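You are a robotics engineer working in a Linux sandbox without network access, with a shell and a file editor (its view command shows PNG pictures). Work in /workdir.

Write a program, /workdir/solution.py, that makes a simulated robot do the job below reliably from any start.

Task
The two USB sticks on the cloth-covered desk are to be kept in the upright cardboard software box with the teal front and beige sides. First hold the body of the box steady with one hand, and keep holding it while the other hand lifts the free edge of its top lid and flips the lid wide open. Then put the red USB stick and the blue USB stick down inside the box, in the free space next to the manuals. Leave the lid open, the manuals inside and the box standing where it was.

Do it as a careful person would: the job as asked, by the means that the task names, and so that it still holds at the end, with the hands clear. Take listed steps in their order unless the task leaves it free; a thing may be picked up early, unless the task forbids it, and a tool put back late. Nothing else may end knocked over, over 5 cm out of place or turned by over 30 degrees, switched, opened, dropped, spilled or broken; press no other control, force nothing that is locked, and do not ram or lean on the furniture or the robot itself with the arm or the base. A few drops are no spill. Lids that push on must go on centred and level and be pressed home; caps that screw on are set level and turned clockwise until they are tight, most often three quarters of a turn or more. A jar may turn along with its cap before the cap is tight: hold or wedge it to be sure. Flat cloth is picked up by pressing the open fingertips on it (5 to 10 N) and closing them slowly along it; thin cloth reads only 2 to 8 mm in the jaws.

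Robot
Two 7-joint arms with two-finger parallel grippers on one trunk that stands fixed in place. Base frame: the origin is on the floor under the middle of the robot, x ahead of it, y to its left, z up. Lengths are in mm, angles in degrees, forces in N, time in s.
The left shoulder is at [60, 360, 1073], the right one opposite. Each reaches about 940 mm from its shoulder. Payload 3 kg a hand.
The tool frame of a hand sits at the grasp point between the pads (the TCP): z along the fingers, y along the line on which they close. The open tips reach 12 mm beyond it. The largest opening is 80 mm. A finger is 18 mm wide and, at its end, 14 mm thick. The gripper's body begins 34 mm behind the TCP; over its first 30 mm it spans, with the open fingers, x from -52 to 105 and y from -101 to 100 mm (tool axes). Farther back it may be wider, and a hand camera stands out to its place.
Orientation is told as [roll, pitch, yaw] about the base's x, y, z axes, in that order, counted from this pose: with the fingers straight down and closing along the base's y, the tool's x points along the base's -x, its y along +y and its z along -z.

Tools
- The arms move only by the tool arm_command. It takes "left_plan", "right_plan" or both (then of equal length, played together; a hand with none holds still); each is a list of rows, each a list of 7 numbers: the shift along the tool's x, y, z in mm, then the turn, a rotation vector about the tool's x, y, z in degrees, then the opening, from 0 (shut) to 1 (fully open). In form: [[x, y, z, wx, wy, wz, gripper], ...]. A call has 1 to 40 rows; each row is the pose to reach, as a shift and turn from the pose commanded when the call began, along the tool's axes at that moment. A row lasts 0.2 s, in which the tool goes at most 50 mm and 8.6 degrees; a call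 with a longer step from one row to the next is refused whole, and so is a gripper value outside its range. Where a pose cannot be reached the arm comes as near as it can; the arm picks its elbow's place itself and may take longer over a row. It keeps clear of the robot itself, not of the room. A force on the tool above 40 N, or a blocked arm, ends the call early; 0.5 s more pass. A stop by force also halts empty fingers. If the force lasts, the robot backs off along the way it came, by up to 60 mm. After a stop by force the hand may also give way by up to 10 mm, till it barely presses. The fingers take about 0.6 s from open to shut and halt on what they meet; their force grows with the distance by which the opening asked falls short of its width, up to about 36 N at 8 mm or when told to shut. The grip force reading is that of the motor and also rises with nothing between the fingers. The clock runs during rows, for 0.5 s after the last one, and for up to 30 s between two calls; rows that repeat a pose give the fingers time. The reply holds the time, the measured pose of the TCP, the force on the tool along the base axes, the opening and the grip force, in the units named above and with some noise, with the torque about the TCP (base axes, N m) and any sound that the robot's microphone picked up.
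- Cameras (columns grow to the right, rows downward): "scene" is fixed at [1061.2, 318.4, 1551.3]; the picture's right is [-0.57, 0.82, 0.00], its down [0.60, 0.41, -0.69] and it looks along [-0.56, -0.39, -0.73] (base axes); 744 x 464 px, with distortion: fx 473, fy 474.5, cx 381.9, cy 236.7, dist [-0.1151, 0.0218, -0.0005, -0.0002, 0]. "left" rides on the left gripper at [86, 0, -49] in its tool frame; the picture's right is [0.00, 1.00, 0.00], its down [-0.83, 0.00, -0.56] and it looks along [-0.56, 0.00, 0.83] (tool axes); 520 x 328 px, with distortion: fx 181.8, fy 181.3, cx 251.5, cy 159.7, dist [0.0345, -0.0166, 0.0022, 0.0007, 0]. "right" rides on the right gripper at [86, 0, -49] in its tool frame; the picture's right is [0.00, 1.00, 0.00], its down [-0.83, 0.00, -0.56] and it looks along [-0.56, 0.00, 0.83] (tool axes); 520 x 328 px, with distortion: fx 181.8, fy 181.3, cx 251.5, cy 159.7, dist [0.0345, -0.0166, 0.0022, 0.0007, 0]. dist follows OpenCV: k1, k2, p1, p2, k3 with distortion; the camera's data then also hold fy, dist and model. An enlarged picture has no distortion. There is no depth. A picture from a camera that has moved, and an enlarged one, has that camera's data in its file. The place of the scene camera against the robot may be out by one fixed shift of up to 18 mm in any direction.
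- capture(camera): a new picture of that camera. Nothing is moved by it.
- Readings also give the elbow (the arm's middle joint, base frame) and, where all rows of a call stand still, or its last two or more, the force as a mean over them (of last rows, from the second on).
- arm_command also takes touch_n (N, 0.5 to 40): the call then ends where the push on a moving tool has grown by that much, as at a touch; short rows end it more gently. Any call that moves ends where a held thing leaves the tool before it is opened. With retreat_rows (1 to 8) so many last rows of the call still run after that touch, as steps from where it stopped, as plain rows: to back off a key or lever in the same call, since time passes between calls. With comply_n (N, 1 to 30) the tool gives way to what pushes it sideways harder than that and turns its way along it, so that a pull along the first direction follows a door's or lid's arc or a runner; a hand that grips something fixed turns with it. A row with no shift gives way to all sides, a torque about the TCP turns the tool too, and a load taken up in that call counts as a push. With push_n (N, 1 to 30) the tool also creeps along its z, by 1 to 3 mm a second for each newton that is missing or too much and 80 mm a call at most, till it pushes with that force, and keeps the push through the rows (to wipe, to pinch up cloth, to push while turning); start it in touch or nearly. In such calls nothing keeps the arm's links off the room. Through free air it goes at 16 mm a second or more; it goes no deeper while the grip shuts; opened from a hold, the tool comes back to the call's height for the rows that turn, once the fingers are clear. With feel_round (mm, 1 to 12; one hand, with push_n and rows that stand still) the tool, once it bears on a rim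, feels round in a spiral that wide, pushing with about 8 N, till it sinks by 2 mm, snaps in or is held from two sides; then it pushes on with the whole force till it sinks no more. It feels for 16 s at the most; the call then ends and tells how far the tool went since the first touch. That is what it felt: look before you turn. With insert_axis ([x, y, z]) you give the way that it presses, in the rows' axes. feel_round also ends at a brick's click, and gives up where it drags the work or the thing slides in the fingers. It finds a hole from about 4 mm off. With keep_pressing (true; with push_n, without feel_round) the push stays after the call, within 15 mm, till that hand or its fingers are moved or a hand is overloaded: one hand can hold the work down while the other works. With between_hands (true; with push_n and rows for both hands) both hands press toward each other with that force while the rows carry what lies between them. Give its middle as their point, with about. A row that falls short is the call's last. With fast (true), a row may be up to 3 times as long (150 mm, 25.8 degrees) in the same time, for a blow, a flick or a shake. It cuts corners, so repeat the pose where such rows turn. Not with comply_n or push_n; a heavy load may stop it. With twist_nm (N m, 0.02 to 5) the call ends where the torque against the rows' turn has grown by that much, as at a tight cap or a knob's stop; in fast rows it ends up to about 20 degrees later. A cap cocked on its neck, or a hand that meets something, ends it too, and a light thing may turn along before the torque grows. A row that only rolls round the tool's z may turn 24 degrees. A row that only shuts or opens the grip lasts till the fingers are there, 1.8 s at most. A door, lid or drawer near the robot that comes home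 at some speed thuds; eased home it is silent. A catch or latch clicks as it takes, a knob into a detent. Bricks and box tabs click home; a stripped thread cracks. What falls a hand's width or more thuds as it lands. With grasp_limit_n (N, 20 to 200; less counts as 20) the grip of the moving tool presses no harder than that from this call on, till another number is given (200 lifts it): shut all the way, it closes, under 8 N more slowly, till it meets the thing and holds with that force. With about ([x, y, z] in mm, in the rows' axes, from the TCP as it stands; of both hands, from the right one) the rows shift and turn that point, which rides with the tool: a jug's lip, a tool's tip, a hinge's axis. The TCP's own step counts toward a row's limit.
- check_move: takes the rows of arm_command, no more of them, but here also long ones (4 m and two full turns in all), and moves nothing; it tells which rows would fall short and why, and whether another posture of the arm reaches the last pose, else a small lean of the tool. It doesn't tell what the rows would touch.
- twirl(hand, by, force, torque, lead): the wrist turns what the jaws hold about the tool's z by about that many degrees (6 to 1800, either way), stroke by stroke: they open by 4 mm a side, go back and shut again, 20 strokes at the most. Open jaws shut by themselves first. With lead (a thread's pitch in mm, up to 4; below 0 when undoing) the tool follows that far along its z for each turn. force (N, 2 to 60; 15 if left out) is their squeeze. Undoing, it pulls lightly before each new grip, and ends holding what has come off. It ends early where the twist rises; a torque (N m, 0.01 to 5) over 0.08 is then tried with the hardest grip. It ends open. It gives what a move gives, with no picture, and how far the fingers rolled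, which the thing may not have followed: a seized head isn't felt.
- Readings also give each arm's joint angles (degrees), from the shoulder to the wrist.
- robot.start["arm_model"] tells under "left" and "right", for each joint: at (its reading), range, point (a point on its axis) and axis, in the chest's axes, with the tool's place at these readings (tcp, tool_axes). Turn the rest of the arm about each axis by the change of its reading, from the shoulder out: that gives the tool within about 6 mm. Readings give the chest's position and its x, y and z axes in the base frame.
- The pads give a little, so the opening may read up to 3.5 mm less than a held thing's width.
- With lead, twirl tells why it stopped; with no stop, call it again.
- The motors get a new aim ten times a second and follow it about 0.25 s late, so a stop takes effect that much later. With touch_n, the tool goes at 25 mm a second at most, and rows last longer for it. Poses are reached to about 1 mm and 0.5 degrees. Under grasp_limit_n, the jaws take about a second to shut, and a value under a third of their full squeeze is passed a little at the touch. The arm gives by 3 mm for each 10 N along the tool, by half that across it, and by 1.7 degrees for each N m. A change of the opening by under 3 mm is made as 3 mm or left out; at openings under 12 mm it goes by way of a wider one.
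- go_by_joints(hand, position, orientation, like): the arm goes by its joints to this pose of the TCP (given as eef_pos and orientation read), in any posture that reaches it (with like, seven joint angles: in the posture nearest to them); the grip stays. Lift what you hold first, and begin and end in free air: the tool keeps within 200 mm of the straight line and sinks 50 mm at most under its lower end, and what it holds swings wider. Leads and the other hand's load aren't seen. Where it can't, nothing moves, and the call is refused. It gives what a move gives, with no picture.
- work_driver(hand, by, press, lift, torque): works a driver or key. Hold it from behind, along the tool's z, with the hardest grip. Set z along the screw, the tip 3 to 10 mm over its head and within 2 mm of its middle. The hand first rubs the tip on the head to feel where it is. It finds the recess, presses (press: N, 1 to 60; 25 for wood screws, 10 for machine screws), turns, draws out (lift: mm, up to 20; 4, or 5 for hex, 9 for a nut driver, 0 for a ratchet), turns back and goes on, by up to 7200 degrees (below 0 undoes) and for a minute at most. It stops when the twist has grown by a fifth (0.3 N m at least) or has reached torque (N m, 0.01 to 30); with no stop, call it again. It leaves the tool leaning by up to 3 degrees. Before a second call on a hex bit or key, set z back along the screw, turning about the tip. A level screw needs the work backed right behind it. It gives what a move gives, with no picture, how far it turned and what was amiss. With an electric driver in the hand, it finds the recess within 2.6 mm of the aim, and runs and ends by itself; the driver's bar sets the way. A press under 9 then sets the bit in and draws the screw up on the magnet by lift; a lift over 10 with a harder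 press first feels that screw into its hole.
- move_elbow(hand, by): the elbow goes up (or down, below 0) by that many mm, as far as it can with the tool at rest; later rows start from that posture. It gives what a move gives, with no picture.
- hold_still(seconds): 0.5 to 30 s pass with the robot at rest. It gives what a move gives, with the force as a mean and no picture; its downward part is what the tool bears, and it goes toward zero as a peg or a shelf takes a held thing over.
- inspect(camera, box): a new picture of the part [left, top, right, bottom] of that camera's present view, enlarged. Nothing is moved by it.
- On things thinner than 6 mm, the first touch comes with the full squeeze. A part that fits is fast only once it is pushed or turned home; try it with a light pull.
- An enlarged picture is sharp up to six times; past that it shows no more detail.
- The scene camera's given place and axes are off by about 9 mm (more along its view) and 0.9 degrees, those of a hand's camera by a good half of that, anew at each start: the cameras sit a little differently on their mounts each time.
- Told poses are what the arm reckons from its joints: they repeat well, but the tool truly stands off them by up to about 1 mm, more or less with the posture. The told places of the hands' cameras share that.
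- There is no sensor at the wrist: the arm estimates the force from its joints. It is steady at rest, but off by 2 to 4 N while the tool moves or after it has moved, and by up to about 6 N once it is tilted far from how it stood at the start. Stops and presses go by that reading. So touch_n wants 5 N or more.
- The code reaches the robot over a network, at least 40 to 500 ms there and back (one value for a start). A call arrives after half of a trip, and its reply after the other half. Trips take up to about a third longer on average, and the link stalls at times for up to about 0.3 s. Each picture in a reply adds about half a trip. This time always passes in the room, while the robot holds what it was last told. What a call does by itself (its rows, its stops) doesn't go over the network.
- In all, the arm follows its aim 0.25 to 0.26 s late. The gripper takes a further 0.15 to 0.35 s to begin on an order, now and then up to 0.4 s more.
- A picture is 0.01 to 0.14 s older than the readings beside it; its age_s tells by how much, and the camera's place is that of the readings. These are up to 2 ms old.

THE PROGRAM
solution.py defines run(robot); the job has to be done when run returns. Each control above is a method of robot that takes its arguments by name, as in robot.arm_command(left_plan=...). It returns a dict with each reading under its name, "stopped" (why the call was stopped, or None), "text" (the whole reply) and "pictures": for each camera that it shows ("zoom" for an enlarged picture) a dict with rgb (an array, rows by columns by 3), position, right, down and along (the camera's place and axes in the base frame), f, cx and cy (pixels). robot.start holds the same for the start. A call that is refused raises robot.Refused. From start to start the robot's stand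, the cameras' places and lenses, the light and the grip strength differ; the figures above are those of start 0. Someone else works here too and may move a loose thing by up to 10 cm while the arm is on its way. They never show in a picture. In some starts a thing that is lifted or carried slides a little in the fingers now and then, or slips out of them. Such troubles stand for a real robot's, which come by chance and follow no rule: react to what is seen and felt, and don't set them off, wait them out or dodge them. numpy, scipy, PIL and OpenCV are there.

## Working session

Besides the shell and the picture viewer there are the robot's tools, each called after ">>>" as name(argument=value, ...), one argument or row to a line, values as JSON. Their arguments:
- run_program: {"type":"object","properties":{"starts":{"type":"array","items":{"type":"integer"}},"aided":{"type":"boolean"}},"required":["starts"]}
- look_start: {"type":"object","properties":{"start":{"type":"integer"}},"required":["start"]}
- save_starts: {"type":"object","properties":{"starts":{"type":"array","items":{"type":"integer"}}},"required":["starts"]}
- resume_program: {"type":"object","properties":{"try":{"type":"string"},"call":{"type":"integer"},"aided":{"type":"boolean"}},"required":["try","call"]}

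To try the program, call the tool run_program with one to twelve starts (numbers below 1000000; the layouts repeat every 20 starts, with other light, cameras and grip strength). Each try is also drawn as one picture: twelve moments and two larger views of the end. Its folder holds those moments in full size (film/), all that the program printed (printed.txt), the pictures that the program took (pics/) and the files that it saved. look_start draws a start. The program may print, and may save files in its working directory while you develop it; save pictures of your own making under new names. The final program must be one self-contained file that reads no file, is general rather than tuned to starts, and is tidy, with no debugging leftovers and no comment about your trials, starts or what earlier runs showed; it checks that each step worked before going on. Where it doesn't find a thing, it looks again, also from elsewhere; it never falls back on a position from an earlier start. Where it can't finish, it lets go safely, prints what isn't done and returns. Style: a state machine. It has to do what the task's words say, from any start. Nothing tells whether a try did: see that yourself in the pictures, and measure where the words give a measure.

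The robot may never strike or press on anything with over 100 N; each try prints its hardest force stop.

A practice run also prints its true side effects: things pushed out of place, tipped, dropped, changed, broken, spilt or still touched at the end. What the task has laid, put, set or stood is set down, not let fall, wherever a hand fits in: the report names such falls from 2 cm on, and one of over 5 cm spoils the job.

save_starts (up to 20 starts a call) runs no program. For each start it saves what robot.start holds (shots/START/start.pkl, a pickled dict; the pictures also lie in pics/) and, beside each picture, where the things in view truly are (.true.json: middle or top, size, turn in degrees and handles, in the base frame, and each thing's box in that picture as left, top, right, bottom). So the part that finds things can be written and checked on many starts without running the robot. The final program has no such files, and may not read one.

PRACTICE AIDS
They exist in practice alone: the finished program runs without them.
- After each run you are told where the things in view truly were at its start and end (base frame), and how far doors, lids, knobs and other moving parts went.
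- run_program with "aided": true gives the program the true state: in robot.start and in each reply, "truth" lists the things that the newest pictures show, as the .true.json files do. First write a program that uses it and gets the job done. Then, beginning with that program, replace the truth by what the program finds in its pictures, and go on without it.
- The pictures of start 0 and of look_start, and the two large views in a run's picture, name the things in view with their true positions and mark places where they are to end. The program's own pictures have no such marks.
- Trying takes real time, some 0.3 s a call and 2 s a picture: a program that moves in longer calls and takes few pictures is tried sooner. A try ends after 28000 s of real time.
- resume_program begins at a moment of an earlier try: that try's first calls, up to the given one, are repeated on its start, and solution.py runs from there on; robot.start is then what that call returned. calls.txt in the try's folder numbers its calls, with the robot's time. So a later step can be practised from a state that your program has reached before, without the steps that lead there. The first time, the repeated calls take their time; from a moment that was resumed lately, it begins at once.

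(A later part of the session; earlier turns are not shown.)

```bash
cd /workdir; python3 -c "
import pickle, json
for s in range(20):
    d=pickle.load(open(f'shots/{s}/start.pkl','rb'))
    print('==',s,'L',d['left_eef_pos'],d['left_orientation'],'R',d['right_eef_pos'],d['right_orientation'],'chest',d['chest position'], 'cam',d['pictures']['scene']['position'],d['pictures']['scene']['along'],d['pictures']['scene']['f'],d['pictures']['scene']['rgb'].shape,d['pictures']['left']['f'],d['pictures']['left']['rgb'].shape)
    seen={}
    for c in ['scene','left','right']:
        t=json.load(open(f'shots/{s}/pics/000_{c}.true.json'))
        for th in t['things']:
            k=(th['name'],tuple(th['centre']))
            seen.setdefault(k,(th,[]))[1].append(c)
    for k,(th,cs) in seen.items():
        if 'cover' in k[0]: continue
        print('   ',{kk:v for kk,v in th.items() if kk not in ('box','moves','now','tilt')},[c[0] for c in cs])
"
```

```text
== 0 L [606.2, 135.3, 1207.8] [0.3, -0.1, -0.2] R [482.2, -277.8, 1153.5] [0.0, 0.1, 0.0] chest [-0.1, 0.1, 1073.2] cam [1061.2  318.4 1551.3] [-0.5638 -0.3912 -0.7274] 473.0 (464, 744, 3) 181.8 (328, 520, 3)
    {'name': 'software box', 'centre': [700.0, -239.0, 868.0], 'size': [139.0, 58.0, 137.0], 'yaw': 180.0, 'foot_top_z': [800.0, 937.0]} ['s', 'l', 'r']
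    {'name': 'software box lid', 'centre': [700.0, -239.0, 937.0], 'handles': [[700.0, -210.0, 937.0]], 'axis': [1.0, 0.0, 0.0], 'pivot': [700.0, -268.0, 937.0], 'shut_open': [0.0, 170.0]} ['s', 'l', 'r']
    {'name': 'usb stick', 'centre': [865.0, 0.0, 755.0], 'size': [19.0, 10.0, 54.0], 'yaw': -90.0, 'foot_top_z': [750.0, 760.0]} ['s', 'l', 'r']
    {'name': 'usb stick', 'centre': [625.0, 180.0, 755.0], 'size': [19.0, 10.0, 54.0], 'yaw': -90.0, 'foot_top_z': [750.0, 760.0]} ['s', 'l', 'r']
    {'name': 'handbook', 'centre': [710.0, -220.0, 787.0], 'size': [231.0, 194.0, 25.0], 'yaw': -91.0, 'foot_top_z': [775.0, 800.0]} ['s', 'l', 'r']
    {'name': 'left mouse button', 'centre': [710.0, 74.0, 774.0], 'handles': [[712.0, 75.0, 778.0]], 'axis': [0.0, 0.0, -1.0], 'shut_open': [0.0, 1.0]} ['s', 'l', 'r']
== 1 L [583.4, 57.8, 1232.7] [0.0, 0.0, 0.0] R [485.8, -466.3, 1235.0] [0.0, 0.0, 0.0] chest [0.0, 0.0, 1072.9] cam [1004.4  431.7 1447.5] [-0.5941 -0.5786 -0.5588] 446.7 (464, 744, 3) 181.8 (328, 520, 3)
    {'name': 'software box', 'centre': [650.0, -289.0, 868.0], 'size': [139.0, 58.0, 137.0], 'yaw': 180.0, 'foot_top_z': [800.0, 937.0]} ['s', 'l', 'r']
    {'name': 'software box lid', 'centre': [650.0, -289.0, 937.0], 'handles': [[650.0, -260.0, 937.0]], 'axis': [1.0, 0.0, 0.0], 'pivot': [650.0, -318.0, 937.0], 'shut_open': [0.0, 170.0]} ['s', 'l', 'r']
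    {'name': 'usb stick', 'centre': [815.0, -50.0, 755.0], 'size': [19.0, 10.0, 54.0], 'yaw': -90.0, 'foot_top_z': [750.0, 760.0]} ['s', 'l', 'r']
    {'name': 'usb stick', 'centre': [575.0, 130.0, 755.0], 'size': [19.0, 10.0, 54.0], 'yaw': -90.0, 'foot_top_z': [750.0, 760.0]} ['s', 'l', 'r']
== 2 L [567.5, 138.2, 1248.0] [0.0, 0.0, 0.0] R [434.3, -283.1, 1200.6] [0.0, 0.0, 0.0] chest [0.0, -0.0, 1072.9] cam [ 614.8  549.1 1526.8] [-0.1047 -0.7301 -0.6753] 451.8 (464, 744, 3) 181.8 (328, 520, 3)
    {'name': 'software box', 'centre': [650.0, -239.0, 868.0], 'size': [139.0, 58.0, 137.0], 'yaw': 180.0, 'foot_top_z': [800.0, 937.0]} ['s', 'l', 'r']
    {'name': 'software box lid', 'centre': [650.0, -239.0, 937.0], 'handles': [[650.0, -210.0, 937.0]], 'axis': [1.0, 0.0, 0.0], 'pivot': [650.0, -268.0, 937.0], 'shut_open': [0.0, 170.0]} ['s', 'l', 'r']
    {'name': 'usb stick', 'centre': [815.0, 0.0, 755.0], 'size': [19.0, 10.0, 54.0], 'yaw': -90.0, 'foot_top_z': [750.0, 760.0]} ['s', 'l', 'r']
    {'name': 'usb stick', 'centre': [575.0, 180.0, 755.0], 'size': [19.0, 10.0, 54.0], 'yaw': -90.0, 'foot_top_z': [750.0, 760.0]} ['s', 'l', 'r']
== 3 L [650.2, 157.3, 1160.5] [0.0, 0.0, 0.0] R [577.0, -335.1, 1158.9] [0.0, -0.1, -0.1] chest [-0.0, -0.1, 1073.0] cam [1177.6  -56.3 1581.9] [-0.6581 -0.0264 -0.7525] 481.2 (464, 744, 3) 181.8 (328, 520, 3)
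    {'name': 'software box', 'centre': [700.0, -239.0, 868.0], 'size': [139.0, 58.0, 137.0], 'yaw': 180.0, 'foot_top_z': [800.0, 937.0]} ['s', 'l', 'r']
    {'name': 'software box lid', 'centre': [700.0, -239.0, 937.0], 'handles': [[700.0, -210.0, 937.0]], 'axis': [1.0, 0.0, 0.0], 'pivot': [700.0, -268.0, 937.0], 'shut_open': [0.0, 170.0]} ['s', 'l', 'r']
    {'name': 'usb stick', 'centre': [865.0, 0.0, 755.0], 'size': [19.0, 10.0, 54.0], 'yaw': -90.0, 'foot_top_z': [750.0, 760.0]} ['s', 'l', 'r']
    {'name': 'usb stick', 'centre': [625.0, 180.0, 755.0], 'size': [19.0, 10.0, 54.0], 'yaw': -90.0, 'foot_top_z': [750.0, 760.0]} ['s', 'l', 'r']
    {'name': 'left mouse button', 'centre': [710.0, 74.0, 774.0], 'handles': [[712.0, 75.0, 778.0]], 'axis': [0.0, 0.0, -1.0], 'shut_open': [0.0, 1.0]} ['s', 'l', 'r']
    {'name': 'computer mouse', 'centre': [677.0, 55.0, 770.0], 'size': [61.0, 107.0, 33.0], 'yaw': -84.0, 'foot_top_z': [753.0, 786.0]} ['s', 'l', 'r']
    {'name': 'right mouse button', 'centre': [713.0, 44.0, 774.0], 'handles': [[715.0, 42.0, 778.0]], 'axis': [0.0, 0.0, -1.0], 'shut_open': [0.0, 1.0]} ['s', 'l', 'r']
    {'name': 'handbook', 'centre': [710.0, -220.0, 787.0], 'size': [231.0, 194.0, 25.0], 'yaw': -91.0, 'foot_top_z': [775.0, 800.0]} ['s', 'l', 'r']
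    {'name': 'keypad enter key', 'centre': [695.0, 247.0, 759.0], 'handles': [[695.0, 247.0, 761.0]], 'axis': [0.09, 0.0, -1.0], 'shut_open': [0.0, 2.0]} ['s', 'l', 'r']
    {'name': 'keypad plus key', 'centre': [723.0, 248.0, 762.0], 'handles': [[723.0, 248.0, 763.0]], 'axis': [0.09, 0.0, -1.0], 'shut_open': [0.0, 2.0]} ['s', 'l', 'r']
    {'name': 'keypad dot key', 'centre': [684.0, 265.0, 759.0], 'handles': [[684.0, 265.0, 760.0]], 'axis': [0.09, 0.0, -1.0], 'shut_open': [0.0, 2.0]} ['s', 'l', 'r']
    {'name': 'keypad minus key', 'centre': [742.0, 249.0, 764.0], 'handles': [[742.0, 249.0, 765.0]], 'axis': [0.09, 0.0, -1.0], 'shut_open': [0.0, 2.0]} ['s', 'l', 'r']
    {'name': 'keypad three key', 'centre': [703.0, 266.0, 760.0], 'handles': [[703.0, 266.0, 762.0]], 'axis': [0.09, 0.0, -1.0], 'shut_open': [0.0, 2.0]} ['s', 'l', 'r']
    {'name': 'keypad six key', 'centre': [722.0, 267.0, 762.0], 'handles': [[722.0, 267.0, 763.0]], 'axis': [0.09, 0.0, -1.0], 'shut_open': [0.0, 2.0]} ['s', 'l', 'r']
    {'name': 'keypad star key', 'centre': [760.0, 250.0, 765.0], 'handles': [[760.0, 250.0, 767.0]], 'axis': [0.09, 0.0, -1.0], 'shut_open': [0.0, 2.0]} ['s', 'l', 'r']
== 4 L [555.2, 32.9, 1235.7] [0.0, 0.0, 0.0] R [512.2, -474.6, 1217.1] [0.0, 0.0, 0.0] chest [0.2, -0.1, 1072.9] cam [ 991.5 -459.5 1659.8] [-0.4862  0.4134 -0.7699] 560.4 (464, 744, 3) 181.8 (328, 520, 3)
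    {'name': 'software box', 'centre': [650.0, -289.0, 868.0], 'size': [139.0, 58.0, 137.0], 'yaw': 180.0, 'foot_top_z': [800.0, 937.0]} ['s', 'l', 'r']
    {'name': 'software box lid', 'centre': [650.0, -289.0, 937.0], 'handles': [[650.0, -260.0, 937.0]], 'axis': [1.0, 0.0, 0.0], 'pivot': [650.0, -318.0, 937.0], 'shut_open': [0.0, 170.0]} ['s', 'l', 'r']
    {'name': 'usb stick', 'centre': [815.0, -50.0, 755.0], 'size': [19.0, 10.0, 54.0], 'yaw': -90.0, 'foot_top_z': [750.0, 760.0]} ['s', 'l', 'r']
    {'name': 'usb stick', 'centre': [575.0, 130.0, 755.0], 'size': [19.0, 10.0, 54.0], 'yaw': -90.0, 'foot_top_z': [750.0, 760.0]} ['s', 'l', 'r']
== 5 L [674.5, 170.4, 1151.7] [0.0, 0.1, 0.0] R [509.6, -351.4, 1237.0] [0.0, 0.1, 0.0] chest [-0.0, 0.1, 1073.3] cam [ 341.3  597.4 1391.7] [ 0.2974 -0.7938 -0.5305] 445.7 (464, 744, 3) 181.8 (328, 520, 3)
    {'name': 'software box', 'centre': [650.0, -239.0, 868.0], 'size': [139.0, 58.0, 137.0], 'yaw': 180.0, 'foot_top_z': [800.0, 937.0]} ['s', 'l', 'r']
    {'name': 'software box lid', 'centre': [650.0, -239.0, 937.0], 'handles': [[650.0, -210.0, 937.0]], 'axis': [1.0, 0.0, 0.0], 'pivot': [650.0, -268.0, 937.0], 'shut_open': [0.0, 170.0]} ['s', 'l', 'r']
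    {'name': 'usb stick', 'centre': [815.0, 0.0, 755.0], 'size': [19.0, 10.0, 54.0], 'yaw': -90.0, 'foot_top_z': [750.0, 760.0]} ['s', 'l', 'r']
    {'name': 'usb stick', 'centre': [575.0, 180.0, 755.0], 'size': [19.0, 10.0, 54.0], 'yaw': -90.0, 'foot_top_z': [750.0, 760.0]} ['s', 'l', 'r']
    {'name': 'monitor screen', 'centre': [1017.0, 250.0, 1033.0], 'handles': [[1013.0, 250.0, 1223.0]], 'axis': [0.0, 1.0, 0.0], 'pivot': [1039.0, 250.0, 1035.0], 'shut_open': [-6.0, 15.0]} ['s', 'l', 'r']
    {'name': 'left mouse button', 'centre': [660.0, 74.0, 774.0], 'handles': [[662.0, 75.0, 778.0]], 'axis': [0.0, 0.0, -1.0], 'shut_open': [0.0, 1.0]} ['s', 'l', 'r']
    {'name': 'keypad star key', 'centre': [710.0, 250.0, 765.0], 'handles': [[710.0, 250.0, 767.0]], 'axis': [0.09, 0.0, -1.0], 'shut_open': [0.0, 2.0]} ['s', 'l', 'r']
    {'name': 'keypad minus key', 'centre': [692.0, 249.0, 764.0], 'handles': [[691.0, 249.0, 765.0]], 'axis': [0.09, 0.0, -1.0], 'shut_open': [0.0, 2.0]} ['s', 'l', 'r']
    {'name': 'macro four key', 'centre': [726.0, 251.0, 767.0], 'handles': [[726.0, 251.0, 768.0]], 'axis': [0.09, 0.0, -1.0], 'shut_open': [0.0, 2.0]} ['s', 'l', 'r']
    {'name': 'keypad plus key', 'centre': [673.0, 248.0, 762.0], 'handles': [[673.0, 248.0, 763.0]], 'axis': [0.09, 0.0, -1.0], 'shut_open': [0.0, 2.0]} ['s', 'l', 'r']
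    {'name': 'right mouse button', 'centre': [663.0, 44.0, 774.0], 'handles': [[665.0, 43.0, 778.0]], 'axis': [0.0, 0.0, -1.0], 'shut_open': [0.0, 1.0]} ['s', 'l', 'r']
    {'name': 'keypad slash key', 'centre': [709.0, 269.0, 765.0], 'handles': [[709.0, 269.0, 767.0]], 'axis': [0.09, 0.0, -1.0], 'shut_open': [0.0, 2.0]} ['s', 'l', 'r']
    {'name': 'keypad nine key', 'centre': [691.0, 268.0, 764.0], 'handles': [[690.0, 268.0, 765.0]], 'axis': [0.09, 0.0, -1.0], 'shut_open': [0.0, 2.0]} ['s', 'l', 'r']
    {'name': 'keypad enter key', 'centre': [645.0, 247.0, 759.0], 'handles': [[645.0, 247.0, 761.0]], 'axis': [0.09, 0.0, -1.0], 'shut_open': [0.0, 2.0]} ['s', 'l', 'r']
    {'name': 'macro three key', 'centre': [725.0, 270.0, 767.0], 'handles': [[725.0, 270.0, 768.0]], 'axis': [0.09, 0.0, -1.0], 'shut_open': [0.0, 2.0]} ['s', 'l', 'r']
    {'name': 'keypad six key', 'centre': [672.0, 267.0, 762.0], 'handles': [[672.0, 267.0, 763.0]], 'axis': [0.09, 0.0, -1.0], 'shut_open': [0.0, 2.0]} ['s', 'l', 'r']
== 6 L [473.5, 105.7, 1256.7] [0.0, 0.0, 0.0] R [455.9, -320.6, 1208.4] [-0.1, 0.1, 0.0] chest [0.0, 0.0, 1073.0] cam [ 957.8  359.1 1614. ] [-0.4845 -0.4577 -0.7455] 443.1 (464, 744, 3) 181.8 (328, 520, 3)
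    {'name': 'software box', 'centre': [700.0, -239.0, 868.0], 'size': [139.0, 58.0, 137.0], 'yaw': 180.0, 'foot_top_z': [800.0, 937.0]} ['s', 'l', 'r']
    {'name': 'software box lid', 'centre': [700.0, -239.0, 937.0], 'handles': [[700.0, -210.0, 937.0]], 'axis': [1.0, 0.0, 0.0], 'pivot': [700.0, -268.0, 937.0], 'shut_open': [0.0, 170.0]} ['s', 'l', 'r']
    {'name': 'usb stick', 'centre': [865.0, 0.0, 755.0], 'size': [19.0, 10.0, 54.0], 'yaw': -90.0, 'foot_top_z': [750.0, 760.0]} ['s', 'l', 'r']
    {'name': 'usb stick', 'centre': [625.0, 180.0, 755.0], 'size': [19.0, 10.0, 54.0], 'yaw': -90.0, 'foot_top_z': [750.0, 760.0]} ['s', 'l', 'r']
== 7 L [549.3, 5.0, 1177.8] [-0.1, 0.0, 0.0] R [443.7, -345.5, 1198.9] [0.0, 0.0, 0.0] chest [-0.1, 0.0, 1072.9] cam [1022.  -465.5 1530.3] [-0.5766  0.3876 -0.7193] 540.5 (464, 744, 3) 181.8 (328, 520, 3)
    {'name': 'software box', 'centre': [650.0, -289.0, 868.0], 'size': [139.0, 58.0, 137.0], 'yaw': 180.0, 'foot_top_z': [800.0, 937.0]} ['s', 'l', 'r']
    {'name': 'software box lid', 'centre': [650.0, -289.0, 937.0], 'handles': [[650.0, -260.0, 937.0]], 'axis': [1.0, 0.0, 0.0], 'pivot': [650.0, -318.0, 937.0], 'shut_open': [0.0, 170.0]} ['s', 'l', 'r']
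    {'name': 'usb stick', 'centre': [815.0, -50.0, 755.0], 'size': [19.0, 10.0, 54.0], 'yaw': -90.0, 'foot_top_z': [750.0, 760.0]} ['s', 'l', 'r']
    {'name': 'usb stick', 'centre': [575.0, 130.0, 755.0], 'size': [19.0, 10.0, 54.0], 'yaw': -90.0, 'foot_top_z': [750.0, 760.0]} ['s', 'l', 'r']
    {'name': 'computer mouse', 'centre': [627.0, 5.0, 770.0], 'size': [61.0, 107.0, 33.0], 'yaw': -84.0, 'foot_top_z': [753.0, 786.0]} ['s', 'l', 'r']
    {'name': 'left mouse button', 'centre': [660.0, 24.0, 774.0], 'handles': [[662.0, 25.0, 778.0]], 'axis': [0.0, 0.0, -1.0], 'shut_open': [0.0, 1.0]} ['s', 'l', 'r']
    {'name': 'right mouse button', 'centre': [663.0, -6.0, 774.0], 'handles': [[665.0, -7.0, 778.0]], 'axis': [0.0, 0.0, -1.0], 'shut_open': [0.0, 1.0]} ['s', 'l', 'r']
    {'name': 'mouse mat', 'centre': [613.0, -18.0, 751.0], 'size': [212.0, 262.0, 3.0], 'yaw': -90.0, 'foot_top_z': [750.0, 753.0]} ['s', 'l', 'r']
== 8 L [557.9, 45.0, 1237.8] [0.0, 0.0, 0.0] R [575.4, -373.1, 1239.0] [0.1, 0.0, 0.0] chest [0.1, -0.0, 1073.0] cam [1110.2 -196.4 1607. ] [-0.6257  0.0708 -0.7769] 484.2 (464, 744, 3) 181.8 (328, 520, 3)
    {'name': 'software box', 'centre': [650.0, -239.0, 868.0], 'size': [139.0, 58.0, 137.0], 'yaw': 180.0, 'foot_top_z': [800.0, 937.0]} ['s', 'l', 'r']
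    {'name': 'software box lid', 'centre': [650.0, -239.0, 937.0], 'handles': [[650.0, -210.0, 937.0]], 'axis': [1.0, 0.0, 0.0], 'pivot': [650.0, -268.0, 937.0], 'shut_open': [0.0, 170.0]} ['s', 'l', 'r']
    {'name': 'usb stick', 'centre': [815.0, 0.0, 755.0], 'size': [19.0, 10.0, 54.0], 'yaw': -90.0, 'foot_top_z': [750.0, 760.0]} ['s', 'l', 'r']
    {'name': 'usb stick', 'centre': [575.0, 180.0, 755.0], 'size': [19.0, 10.0, 54.0], 'yaw': -90.0, 'foot_top_z': [750.0, 760.0]} ['s', 'l', 'r']
== 9 L [475.9, 96.0, 1194.6] [0.0, 0.1, 0.1] R [564.6, -328.3, 1194.6] [0.0, 0.0, 0.0] chest [0.3, -0.1, 1073.1] cam [ 801.  -640.2 1509.2] [-0.2112  0.7437 -0.6342] 545.7 (464, 744, 3) 181.8 (328, 520, 3)
    {'name': 'software box', 'centre': [700.0, -239.0, 868.0], 'size': [139.0, 58.0, 137.0], 'yaw': 180.0, 'foot_top_z': [800.0, 937.0]} ['s', 'l', 'r']
    {'name': 'software box lid', 'centre': [700.0, -239.0, 937.0], 'handles': [[700.0, -210.0, 937.0]], 'axis': [1.0, 0.0, 0.0], 'pivot': [700.0, -268.0, 937.0], 'shut_open': [0.0, 170.0]} ['s', 'l', 'r']
    {'name': 'usb stick', 'centre': [865.0, 0.0, 755.0], 'size': [19.0, 10.0, 54.0], 'yaw': -90.0, 'foot_top_z': [750.0, 760.0]} ['s', 'l', 'r']
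    {'name': 'usb stick', 'centre': [625.0, 180.0, 755.0], 'size': [19.0, 10.0, 54.0], 'yaw': -90.0, 'foot_top_z': [750.0, 760.0]} ['s', 'l', 'r']
    {'name': 'handbook', 'centre': [710.0, -220.0, 787.0], 'size': [231.0, 194.0, 25.0], 'yaw': -91.0, 'foot_top_z': [775.0, 800.0]} ['s', 'l', 'r']
== 10 L [533.4, 18.4, 1257.9] [0.0, 0.0, 0.0] R [504.5, -466.5, 1235.6] [0.0, 0.0, 0.0] chest [-0.0, 0.1, 1072.9] cam [1075.3 -144.5 1685. ] [-0.5528 -0.0448 -0.8321] 491.1 (464, 744, 3) 181.8 (328, 520, 3)
    {'name': 'software box', 'centre': [650.0, -289.0, 868.0], 'size': [139.0, 58.0, 137.0], 'yaw': 180.0, 'foot_top_z': [800.0, 937.0]} ['s', 'l', 'r']
    {'name': 'software box lid', 'centre': [650.0, -289.0, 937.0], 'handles': [[650.0, -260.0, 937.0]], 'axis': [1.0, 0.0, 0.0], 'pivot': [650.0, -318.0, 937.0], 'shut_open': [0.0, 170.0]} ['s', 'l', 'r']
    {'name': 'usb stick', 'centre': [815.0, -50.0, 755.0], 'size': [19.0, 10.0, 54.0], 'yaw': -90.0, 'foot_top_z': [750.0, 760.0]} ['s', 'l', 'r']
    {'name': 'usb stick', 'centre': [575.0, 130.0, 755.0], 'size': [19.0, 10.0, 54.0], 'yaw': -90.0, 'foot_top_z': [750.0, 760.0]} ['s', 'l', 'r']
== 11 L [525.4, 120.4, 1228.3] [0.0, 0.0, 0.0] R [500.3, -332.1, 1201.0] [0.0, 0.0, 0.0] chest [-0.1, 0.0, 1073.1] cam [ 964.   432.  1505.3] [-0.5442 -0.5293 -0.6509] 461.3 (464, 744, 3) 181.8 (328, 520, 3)
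    {'name': 'software box', 'centre': [650.0, -239.0, 868.0], 'size': [139.0, 58.0, 137.0], 'yaw': 180.0, 'foot_top_z': [800.0, 937.0]} ['s', 'l', 'r']
    {'name': 'software box lid', 'centre': [650.0, -239.0, 937.0], 'handles': [[650.0, -210.0, 937.0]], 'axis': [1.0, 0.0, 0.0], 'pivot': [650.0, -268.0, 937.0], 'shut_open': [0.0, 170.0]} ['s', 'l', 'r']
    {'name': 'usb stick', 'centre': [815.0, 0.0, 755.0], 'size': [19.0, 10.0, 54.0], 'yaw': -90.0, 'foot_top_z': [750.0, 760.0]} ['s', 'l', 'r']
    {'name': 'usb stick', 'centre': [575.0, 180.0, 755.0], 'size': [19.0, 10.0, 54.0], 'yaw': -90.0, 'foot_top_z': [750.0, 760.0]} ['s', 'l', 'r']
== 12 L [554.6, 77.6, 1238.8] [0.0, 0.0, 0.0] R [531.2, -331.6, 1164.7] [-0.1, 0.0, 0.0] chest [-0.1, -0.1, 1073.2] cam [1031.7  338.3 1530.4] [-0.5911 -0.4123 -0.6932] 462.0 (464, 744, 3) 181.8 (328, 520, 3)
    {'name': 'software box', 'centre': [650.0, -239.0, 868.0], 'size': [139.0, 58.0, 137.0], 'yaw': 180.0, 'foot_top_z': [800.0, 937.0]} ['s', 'l', 'r']
    {'name': 'software box lid', 'centre': [650.0, -239.0, 937.0], 'handles': [[650.0, -210.0, 937.0]], 'axis': [1.0, 0.0, 0.0], 'pivot': [650.0, -268.0, 937.0], 'shut_open': [0.0, 170.0]} ['s', 'l', 'r']
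    {'name': 'usb stick', 'centre': [815.0, 0.0, 755.0], 'size': [19.0, 10.0, 54.0], 'yaw': -90.0, 'foot_top_z': [750.0, 760.0]} ['s', 'l', 'r']
    {'name': 'usb stick', 'centre': [575.0, 180.0, 755.0], 'size': [19.0, 10.0, 54.0], 'yaw': -90.0, 'foot_top_z': [750.0, 760.0]} ['s', 'l', 'r']
    {'name': 'handbook', 'centre': [660.0, -220.0, 787.0], 'size': [231.0, 194.0, 25.0], 'yaw': -91.0, 'foot_top_z': [775.0, 800.0]} ['s', 'l', 'r']
    {'name': 'course book', 'centre': [660.0, -221.0, 762.0], 'size': [231.0, 194.0, 25.0], 'yaw': -91.0, 'foot_top_z': [750.0, 775.0]} ['s', 'l', 'r']
== 13 L [532.2, 83.1, 1239.1] [0.0, 0.0, 0.0] R [484.2, -306.4, 1210.8] [0.1, 0.0, 0.0] chest [-0.0, 0.1, 1073.0] cam [ 995.4  497.9 1403. ] [-0.5849 -0.6068 -0.5383] 468.9 (464, 744, 3) 181.8 (328, 520, 3)
    {'name': 'software box', 'centre': [650.0, -239.0, 868.0], 'size': [139.0, 58.0, 137.0], 'yaw': 180.0, 'foot_top_z': [800.0, 937.0]} ['s', 'l', 'r']
    {'name': 'software box lid', 'centre': [650.0, -239.0, 937.0], 'handles': [[650.0, -210.0, 937.0]], 'axis': [1.0, 0.0, 0.0], 'pivot': [650.0, -268.0, 937.0], 'shut_open': [0.0, 170.0]} ['s', 'l', 'r']
    {'name': 'usb stick', 'centre': [815.0, 0.0, 755.0], 'size': [19.0, 10.0, 54.0], 'yaw': -90.0, 'foot_top_z': [750.0, 760.0]} ['s', 'l', 'r']
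    {'name': 'usb stick', 'centre': [575.0, 180.0, 755.0], 'size': [19.0, 10.0, 54.0], 'yaw': -90.0, 'foot_top_z': [750.0, 760.0]} ['s', 'l', 'r']
== 14 L [669.9, 178.9, 1161.2] [0.0, 0.0, 0.0] R [490.3, -286.7, 1211.7] [0.0, 0.0, 0.0] chest [-0.1, 0.0, 1073.1] cam [1046.5  180.5 1594.6] [-0.5582 -0.3153 -0.7675] 450.7 (464, 744, 3) 181.8 (328, 520, 3)
    {'name': 'software box', 'centre': [650.0, -239.0, 868.0], 'size': [139.0, 58.0, 137.0], 'yaw': 180.0, 'foot_top_z': [800.0, 937.0]} ['s', 'l', 'r']
    {'name': 'software box lid', 'centre': [650.0, -239.0, 937.0], 'handles': [[650.0, -210.0, 937.0]], 'axis': [1.0, 0.0, 0.0], 'pivot': [650.0, -268.0, 937.0], 'shut_open': [0.0, 170.0]} ['s', 'l', 'r']
    {'name': 'usb stick', 'centre': [815.0, 0.0, 755.0], 'size': [19.0, 10.0, 54.0], 'yaw': -90.0, 'foot_top_z': [750.0, 760.0]} ['s', 'l', 'r']
    {'name': 'usb stick', 'centre': [575.0, 180.0, 755.0], 'size': [19.0, 10.0, 54.0], 'yaw': -90.0, 'foot_top_z': [750.0, 760.0]} ['s', 'l', 'r']
    {'name': 'monitor screen', 'centre': [1017.0, 250.0, 1033.0], 'handles': [[1013.0, 250.0, 1223.0]], 'axis': [0.0, 1.0, 0.0], 'pivot': [1039.0, 250.0, 1035.0], 'shut_open': [-6.0, 15.0]} ['s', 'l', 'r']
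    {'name': 'left mouse button', 'centre': [660.0, 74.0, 774.0], 'handles': [[662.0, 75.0, 778.0]], 'axis': [0.0, 0.0, -1.0], 'shut_open': [0.0, 1.0]} ['s', 'l', 'r']
    {'name': 'keypad star key', 'centre': [710.0, 250.0, 765.0], 'handles': [[710.0, 250.0, 767.0]], 'axis': [0.09, 0.0, -1.0], 'shut_open': [0.0, 2.0]} ['s', 'l', 'r']
    {'name': 'keypad minus key', 'centre': [692.0, 249.0, 764.0], 'handles': [[691.0, 249.0, 765.0]], 'axis': [0.09, 0.0, -1.0], 'shut_open': [0.0, 2.0]} ['s', 'l', 'r']
    {'name': 'macro four key', 'centre': [726.0, 251.0, 767.0], 'handles': [[726.0, 251.0, 768.0]], 'axis': [0.09, 0.0, -1.0], 'shut_open': [0.0, 2.0]} ['s', 'l', 'r']
    {'name': 'keypad plus key', 'centre': [673.0, 248.0, 762.0], 'handles': [[673.0, 248.0, 763.0]], 'axis': [0.09, 0.0, -1.0], 'shut_open': [0.0, 2.0]} ['s', 'l', 'r']
    {'name': 'keypad slash key', 'centre': [709.0, 269.0, 765.0], 'handles': [[709.0, 269.0, 767.0]], 'axis': [0.09, 0.0, -1.0], 'shut_open': [0.0, 2.0]} ['s', 'l', 'r']
    {'name': 'keypad nine key', 'centre': [691.0, 268.0, 764.0], 'handles': [[690.0, 268.0, 765.0]], 'axis': [0.09, 0.0, -1.0], 'shut_open': [0.0, 2.0]} ['s', 'l', 'r']
    {'name': 'keypad enter key', 'centre': [645.0, 247.0, 759.0], 'handles': [[645.0, 247.0, 761.0]], 'axis': [0.09, 0.0, -1.0], 'shut_open': [0.0, 2.0]} ['s', 'l', 'r']
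    {'name': 'macro three key', 'centre': [725.0, 270.0, 767.0], 'handles': [[725.0, 270.0, 768.0]], 'axis': [0.09, 0.0, -1.0], 'shut_open': [0.0, 2.0]} ['s', 'l', 'r']
    {'name': 'keypad six key', 'centre': [672.0, 267.0, 762.0], 'handles': [[672.0, 267.0, 763.0]], 'axis': [0.09, 0.0, -1.0], 'shut_open': [0.0, 2.0]} ['s', 'l', 'r']
    {'name': 'right mouse button', 'centre': [663.0, 44.0, 774.0], 'handles': [[665.0, 43.0, 778.0]], 'axis': [0.0, 0.0, -1.0], 'shut_open': [0.0, 1.0]} ['s', 'l', 'r']
== 15 L [334.1, 31.5, 1151.9] [0.0, 0.0, 0.0] R [456.3, -395.4, 1248.3] [0.0, 0.0, -0.1] chest [0.0, 0.0, 1072.9] cam [ 961.3  535.5 1413.6] [-0.5549 -0.6547 -0.5133] 451.4 (464, 744, 3) 181.8 (328, 520, 3)
    {'name': 'software box', 'centre': [650.0, -239.0, 868.0], 'size': [139.0, 58.0, 137.0], 'yaw': 180.0, 'foot_top_z': [800.0, 937.0]} ['s', 'l', 'r']
    {'name': 'software box lid', 'centre': [650.0, -239.0, 937.0], 'handles': [[650.0, -210.0, 937.0]], 'axis': [1.0, 0.0, 0.0], 'pivot': [650.0, -268.0, 937.0], 'shut_open': [0.0, 170.0]} ['s', 'l', 'r']
    {'name': 'usb stick', 'centre': [815.0, 0.0, 755.0], 'size': [19.0, 10.0, 54.0], 'yaw': -90.0, 'foot_top_z': [750.0, 760.0]} ['s', 'l', 'r']
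    {'name': 'usb stick', 'centre': [575.0, 180.0, 755.0], 'size': [19.0, 10.0, 54.0], 'yaw': -90.0, 'foot_top_z': [750.0, 760.0]} ['s', 'l', 'r']
== 16 L [677.3, 149.1, 1175.9] [0.0, 0.0, -0.1] R [492.3, -384.4, 1162.3] [0.0, 0.1, 0.0] chest [0.2, -0.1, 1073.2] cam [1009.5 -558.2 1506.8] [-0.5524  0.5261 -0.6466] 575.3 (464, 744, 3) 181.8 (328, 520, 3)
    {'name': 'software box', 'centre': [650.0, -239.0, 868.0], 'size': [139.0, 58.0, 137.0], 'yaw': 180.0, 'foot_top_z': [800.0, 937.0]} ['s', 'l', 'r']
    {'name': 'software box lid', 'centre': [650.0, -239.0, 937.0], 'handles': [[650.0, -210.0, 937.0]], 'axis': [1.0, 0.0, 0.0], 'pivot': [650.0, -268.0, 937.0], 'shut_open': [0.0, 170.0]} ['s', 'l', 'r']
    {'name': 'usb stick', 'centre': [815.0, 0.0, 755.0], 'size': [19.0, 10.0, 54.0], 'yaw': -90.0, 'foot_top_z': [750.0, 760.0]} ['s', 'l', 'r']
    {'name': 'usb stick', 'centre': [575.0, 180.0, 755.0], 'size': [19.0, 10.0, 54.0], 'yaw': -90.0, 'foot_top_z': [750.0, 760.0]} ['s', 'l', 'r']
    {'name': 'monitor screen', 'centre': [1017.0, 250.0, 1033.0], 'handles': [[1013.0, 250.0, 1223.0]], 'axis': [0.0, 1.0, 0.0], 'pivot': [1039.0, 249.0, 1035.0], 'shut_open': [-6.0, 15.0]} ['s', 'l', 'r']
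    {'name': 'left mouse button', 'centre': [660.0, 74.0, 774.0], 'handles': [[662.0, 75.0, 778.0]], 'axis': [0.0, 0.0, -1.0], 'shut_open': [0.0, 1.0]} ['s', 'l', 'r']
    {'name': 'right mouse button', 'centre': [663.0, 44.0, 774.0], 'handles': [[665.0, 42.0, 778.0]], 'axis': [0.0, 0.0, -1.0], 'shut_open': [0.0, 1.0]} ['s', 'l', 'r']
    {'name': 'computer mouse', 'centre': [627.0, 55.0, 770.0], 'size': [61.0, 107.0, 33.0], 'yaw': -84.0, 'foot_top_z': [753.0, 786.0]} ['s', 'l', 'r']
    {'name': 'keypad star key', 'centre': [710.0, 250.0, 765.0], 'handles': [[710.0, 250.0, 767.0]], 'axis': [0.09, 0.0, -1.0], 'shut_open': [0.0, 2.0]} ['s', 'l', 'r']
    {'name': 'keypad minus key', 'centre': [692.0, 249.0, 764.0], 'handles': [[692.0, 249.0, 765.0]], 'axis': [0.09, 0.0, -1.0], 'shut_open': [0.0, 2.0]} ['s', 'l', 'r']
    {'name': 'macro four key', 'centre': [726.0, 251.0, 767.0], 'handles': [[726.0, 251.0, 768.0]], 'axis': [0.09, 0.0, -1.0], 'shut_open': [0.0, 2.0]} ['s', 'l', 'r']
    {'name': 'keypad plus key', 'centre': [673.0, 248.0, 762.0], 'handles': [[673.0, 248.0, 763.0]], 'axis': [0.09, 0.0, -1.0], 'shut_open': [0.0, 2.0]} ['s', 'l', 'r']
    {'name': 'keypad enter key', 'centre': [645.0, 247.0, 759.0], 'handles': [[645.0, 247.0, 761.0]], 'axis': [0.09, 0.0, -1.0], 'shut_open': [0.0, 2.0]} ['s', 'l', 'r']
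    {'name': 'keypad slash key', 'centre': [709.0, 269.0, 765.0], 'handles': [[709.0, 269.0, 767.0]], 'axis': [0.09, 0.0, -1.0], 'shut_open': [0.0, 2.0]} ['s', 'l', 'r']
    {'name': 'keypad nine key', 'centre': [691.0, 268.0, 764.0], 'handles': [[691.0, 268.0, 765.0]], 'axis': [0.09, 0.0, -1.0], 'shut_open': [0.0, 2.0]} ['s', 'l', 'r']
    {'name': 'macro three key', 'centre': [725.0, 270.0, 767.0], 'handles': [[725.0, 270.0, 768.0]], 'axis': [0.09, 0.0, -1.0], 'shut_open': [0.0, 2.0]} ['s', 'l', 'r']
== 17 L [477.7, 85.7, 1232.3] [0.0, 0.0, 0.0] R [501.8, -326.3, 1213.7] [0.0, 0.0, 0.0] chest [0.0, 0.0, 1073.2] cam [1041.3 -323.6 1589.6] [-0.609   0.2554 -0.7509] 467.9 (464, 744, 3) 181.8 (328, 520, 3)
    {'name': 'software box', 'centre': [650.0, -239.0, 868.0], 'size': [139.0, 58.0, 137.0], 'yaw': 180.0, 'foot_top_z': [800.0, 937.0]} ['s', 'l', 'r']
    {'name': 'software box lid', 'centre': [650.0, -239.0, 937.0], 'handles': [[650.0, -210.0, 937.0]], 'axis': [1.0, 0.0, 0.0], 'pivot': [650.0, -268.0, 937.0], 'shut_open': [0.0, 170.0]} ['s', 'l', 'r']
    {'name': 'usb stick', 'centre': [815.0, 0.0, 755.0], 'size': [19.0, 10.0, 54.0], 'yaw': -90.0, 'foot_top_z': [750.0, 760.0]} ['s', 'l', 'r']
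    {'name': 'usb stick', 'centre': [575.0, 180.0, 755.0], 'size': [19.0, 10.0, 54.0], 'yaw': -90.0, 'foot_top_z': [750.0, 760.0]} ['s', 'l', 'r']
== 18 L [638.5, 171.1, 1246.1] [-0.1, 0.0, 0.0] R [422.6, -327.5, 1238.0] [0.1, 0.0, -0.1] chest [-0.1, -0.0, 1073.0] cam [ 920.4  389.  1600.9] [-0.5016 -0.4882 -0.7142] 435.3 (464, 744, 3) 181.8 (328, 520, 3)
    {'name': 'software box', 'centre': [650.0, -239.0, 868.0], 'size': [139.0, 58.0, 137.0], 'yaw': 180.0, 'foot_top_z': [800.0, 937.0]} ['s', 'l', 'r']
    {'name': 'software box lid', 'centre': [650.0, -239.0, 937.0], 'handles': [[650.0, -210.0, 937.0]], 'axis': [1.0, 0.0, 0.0], 'pivot': [650.0, -268.0, 937.0], 'shut_open': [0.0, 170.0]} ['s', 'l', 'r']
    {'name': 'usb stick', 'centre': [815.0, 0.0, 755.0], 'size': [19.0, 10.0, 54.0], 'yaw': -90.0, 'foot_top_z': [750.0, 760.0]} ['s', 'l', 'r']
    {'name': 'usb stick', 'centre': [575.0, 180.0, 755.0], 'size': [19.0, 10.0, 54.0], 'yaw': -90.0, 'foot_top_z': [750.0, 760.0]} ['s', 'l', 'r']
    {'name': 'monitor screen', 'centre': [1017.0, 250.0, 1033.0], 'handles': [[1013.0, 250.0, 1223.0]], 'axis': [0.0, 1.0, 0.0], 'pivot': [1039.0, 250.0, 1035.0], 'shut_open': [-6.0, 15.0]} ['s', 'l', 'r']
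== 19 L [479.0, 76.7, 1228.1] [0.0, 0.0, 0.0] R [430.5, -330.3, 1225.8] [0.0, 0.0, 0.1] chest [-0.0, 0.1, 1073.0] cam [ 967.3  472.  1479.5] [-0.5539 -0.5784 -0.5989] 451.1 (464, 744, 3) 181.8 (328, 520, 3)
    {'name': 'software box', 'centre': [650.0, -239.0, 868.0], 'size': [139.0, 58.0, 137.0], 'yaw': 180.0, 'foot_top_z': [800.0, 937.0]} ['s', 'l', 'r']
    {'name': 'software box lid', 'centre': [650.0, -239.0, 937.0], 'handles': [[650.0, -210.0, 937.0]], 'axis': [1.0, 0.0, 0.0], 'pivot': [650.0, -268.0, 937.0], 'shut_open': [0.0, 170.0]} ['s', 'l', 'r']
    {'name': 'usb stick', 'centre': [815.0, 0.0, 755.0], 'size': [19.0, 10.0, 54.0], 'yaw': -90.0, 'foot_top_z': [750.0, 760.0]} ['s', 'l', 'r']
    {'name': 'usb stick', 'centre': [575.0, 180.0, 755.0], 'size': [19.0, 10.0, 54.0], 'yaw': -90.0, 'foot_top_z': [750.0, 760.0]} ['s', 'l', 'r']
```

```bash
cd /workdir; mkdir -p dev; python3 -c "
import pickle, numpy as np, cv2
for g in range(4):
    ims=[]
    for s in range(g*6,min(20,g*6+6)):
        d=pickle.load(open(f'shots/{s}/start.pkl','rb'))
        im=cv2.resize(d['pictures']['scene']['rgb'][:,:,::-1].copy(),(744,464))
        cv2.putText(im,str(s),(10,30),0,1,(0,255,255),2)
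        ims.append(im)
    while len(ims)<6: ims.append(ims[0]*0)
    cv2.imwrite(f'dev/m{g}.png',np.vstack([np.hstack(ims[i:i+2]) for i in (0,2,4)]))
"
```

```text
(no output)
```

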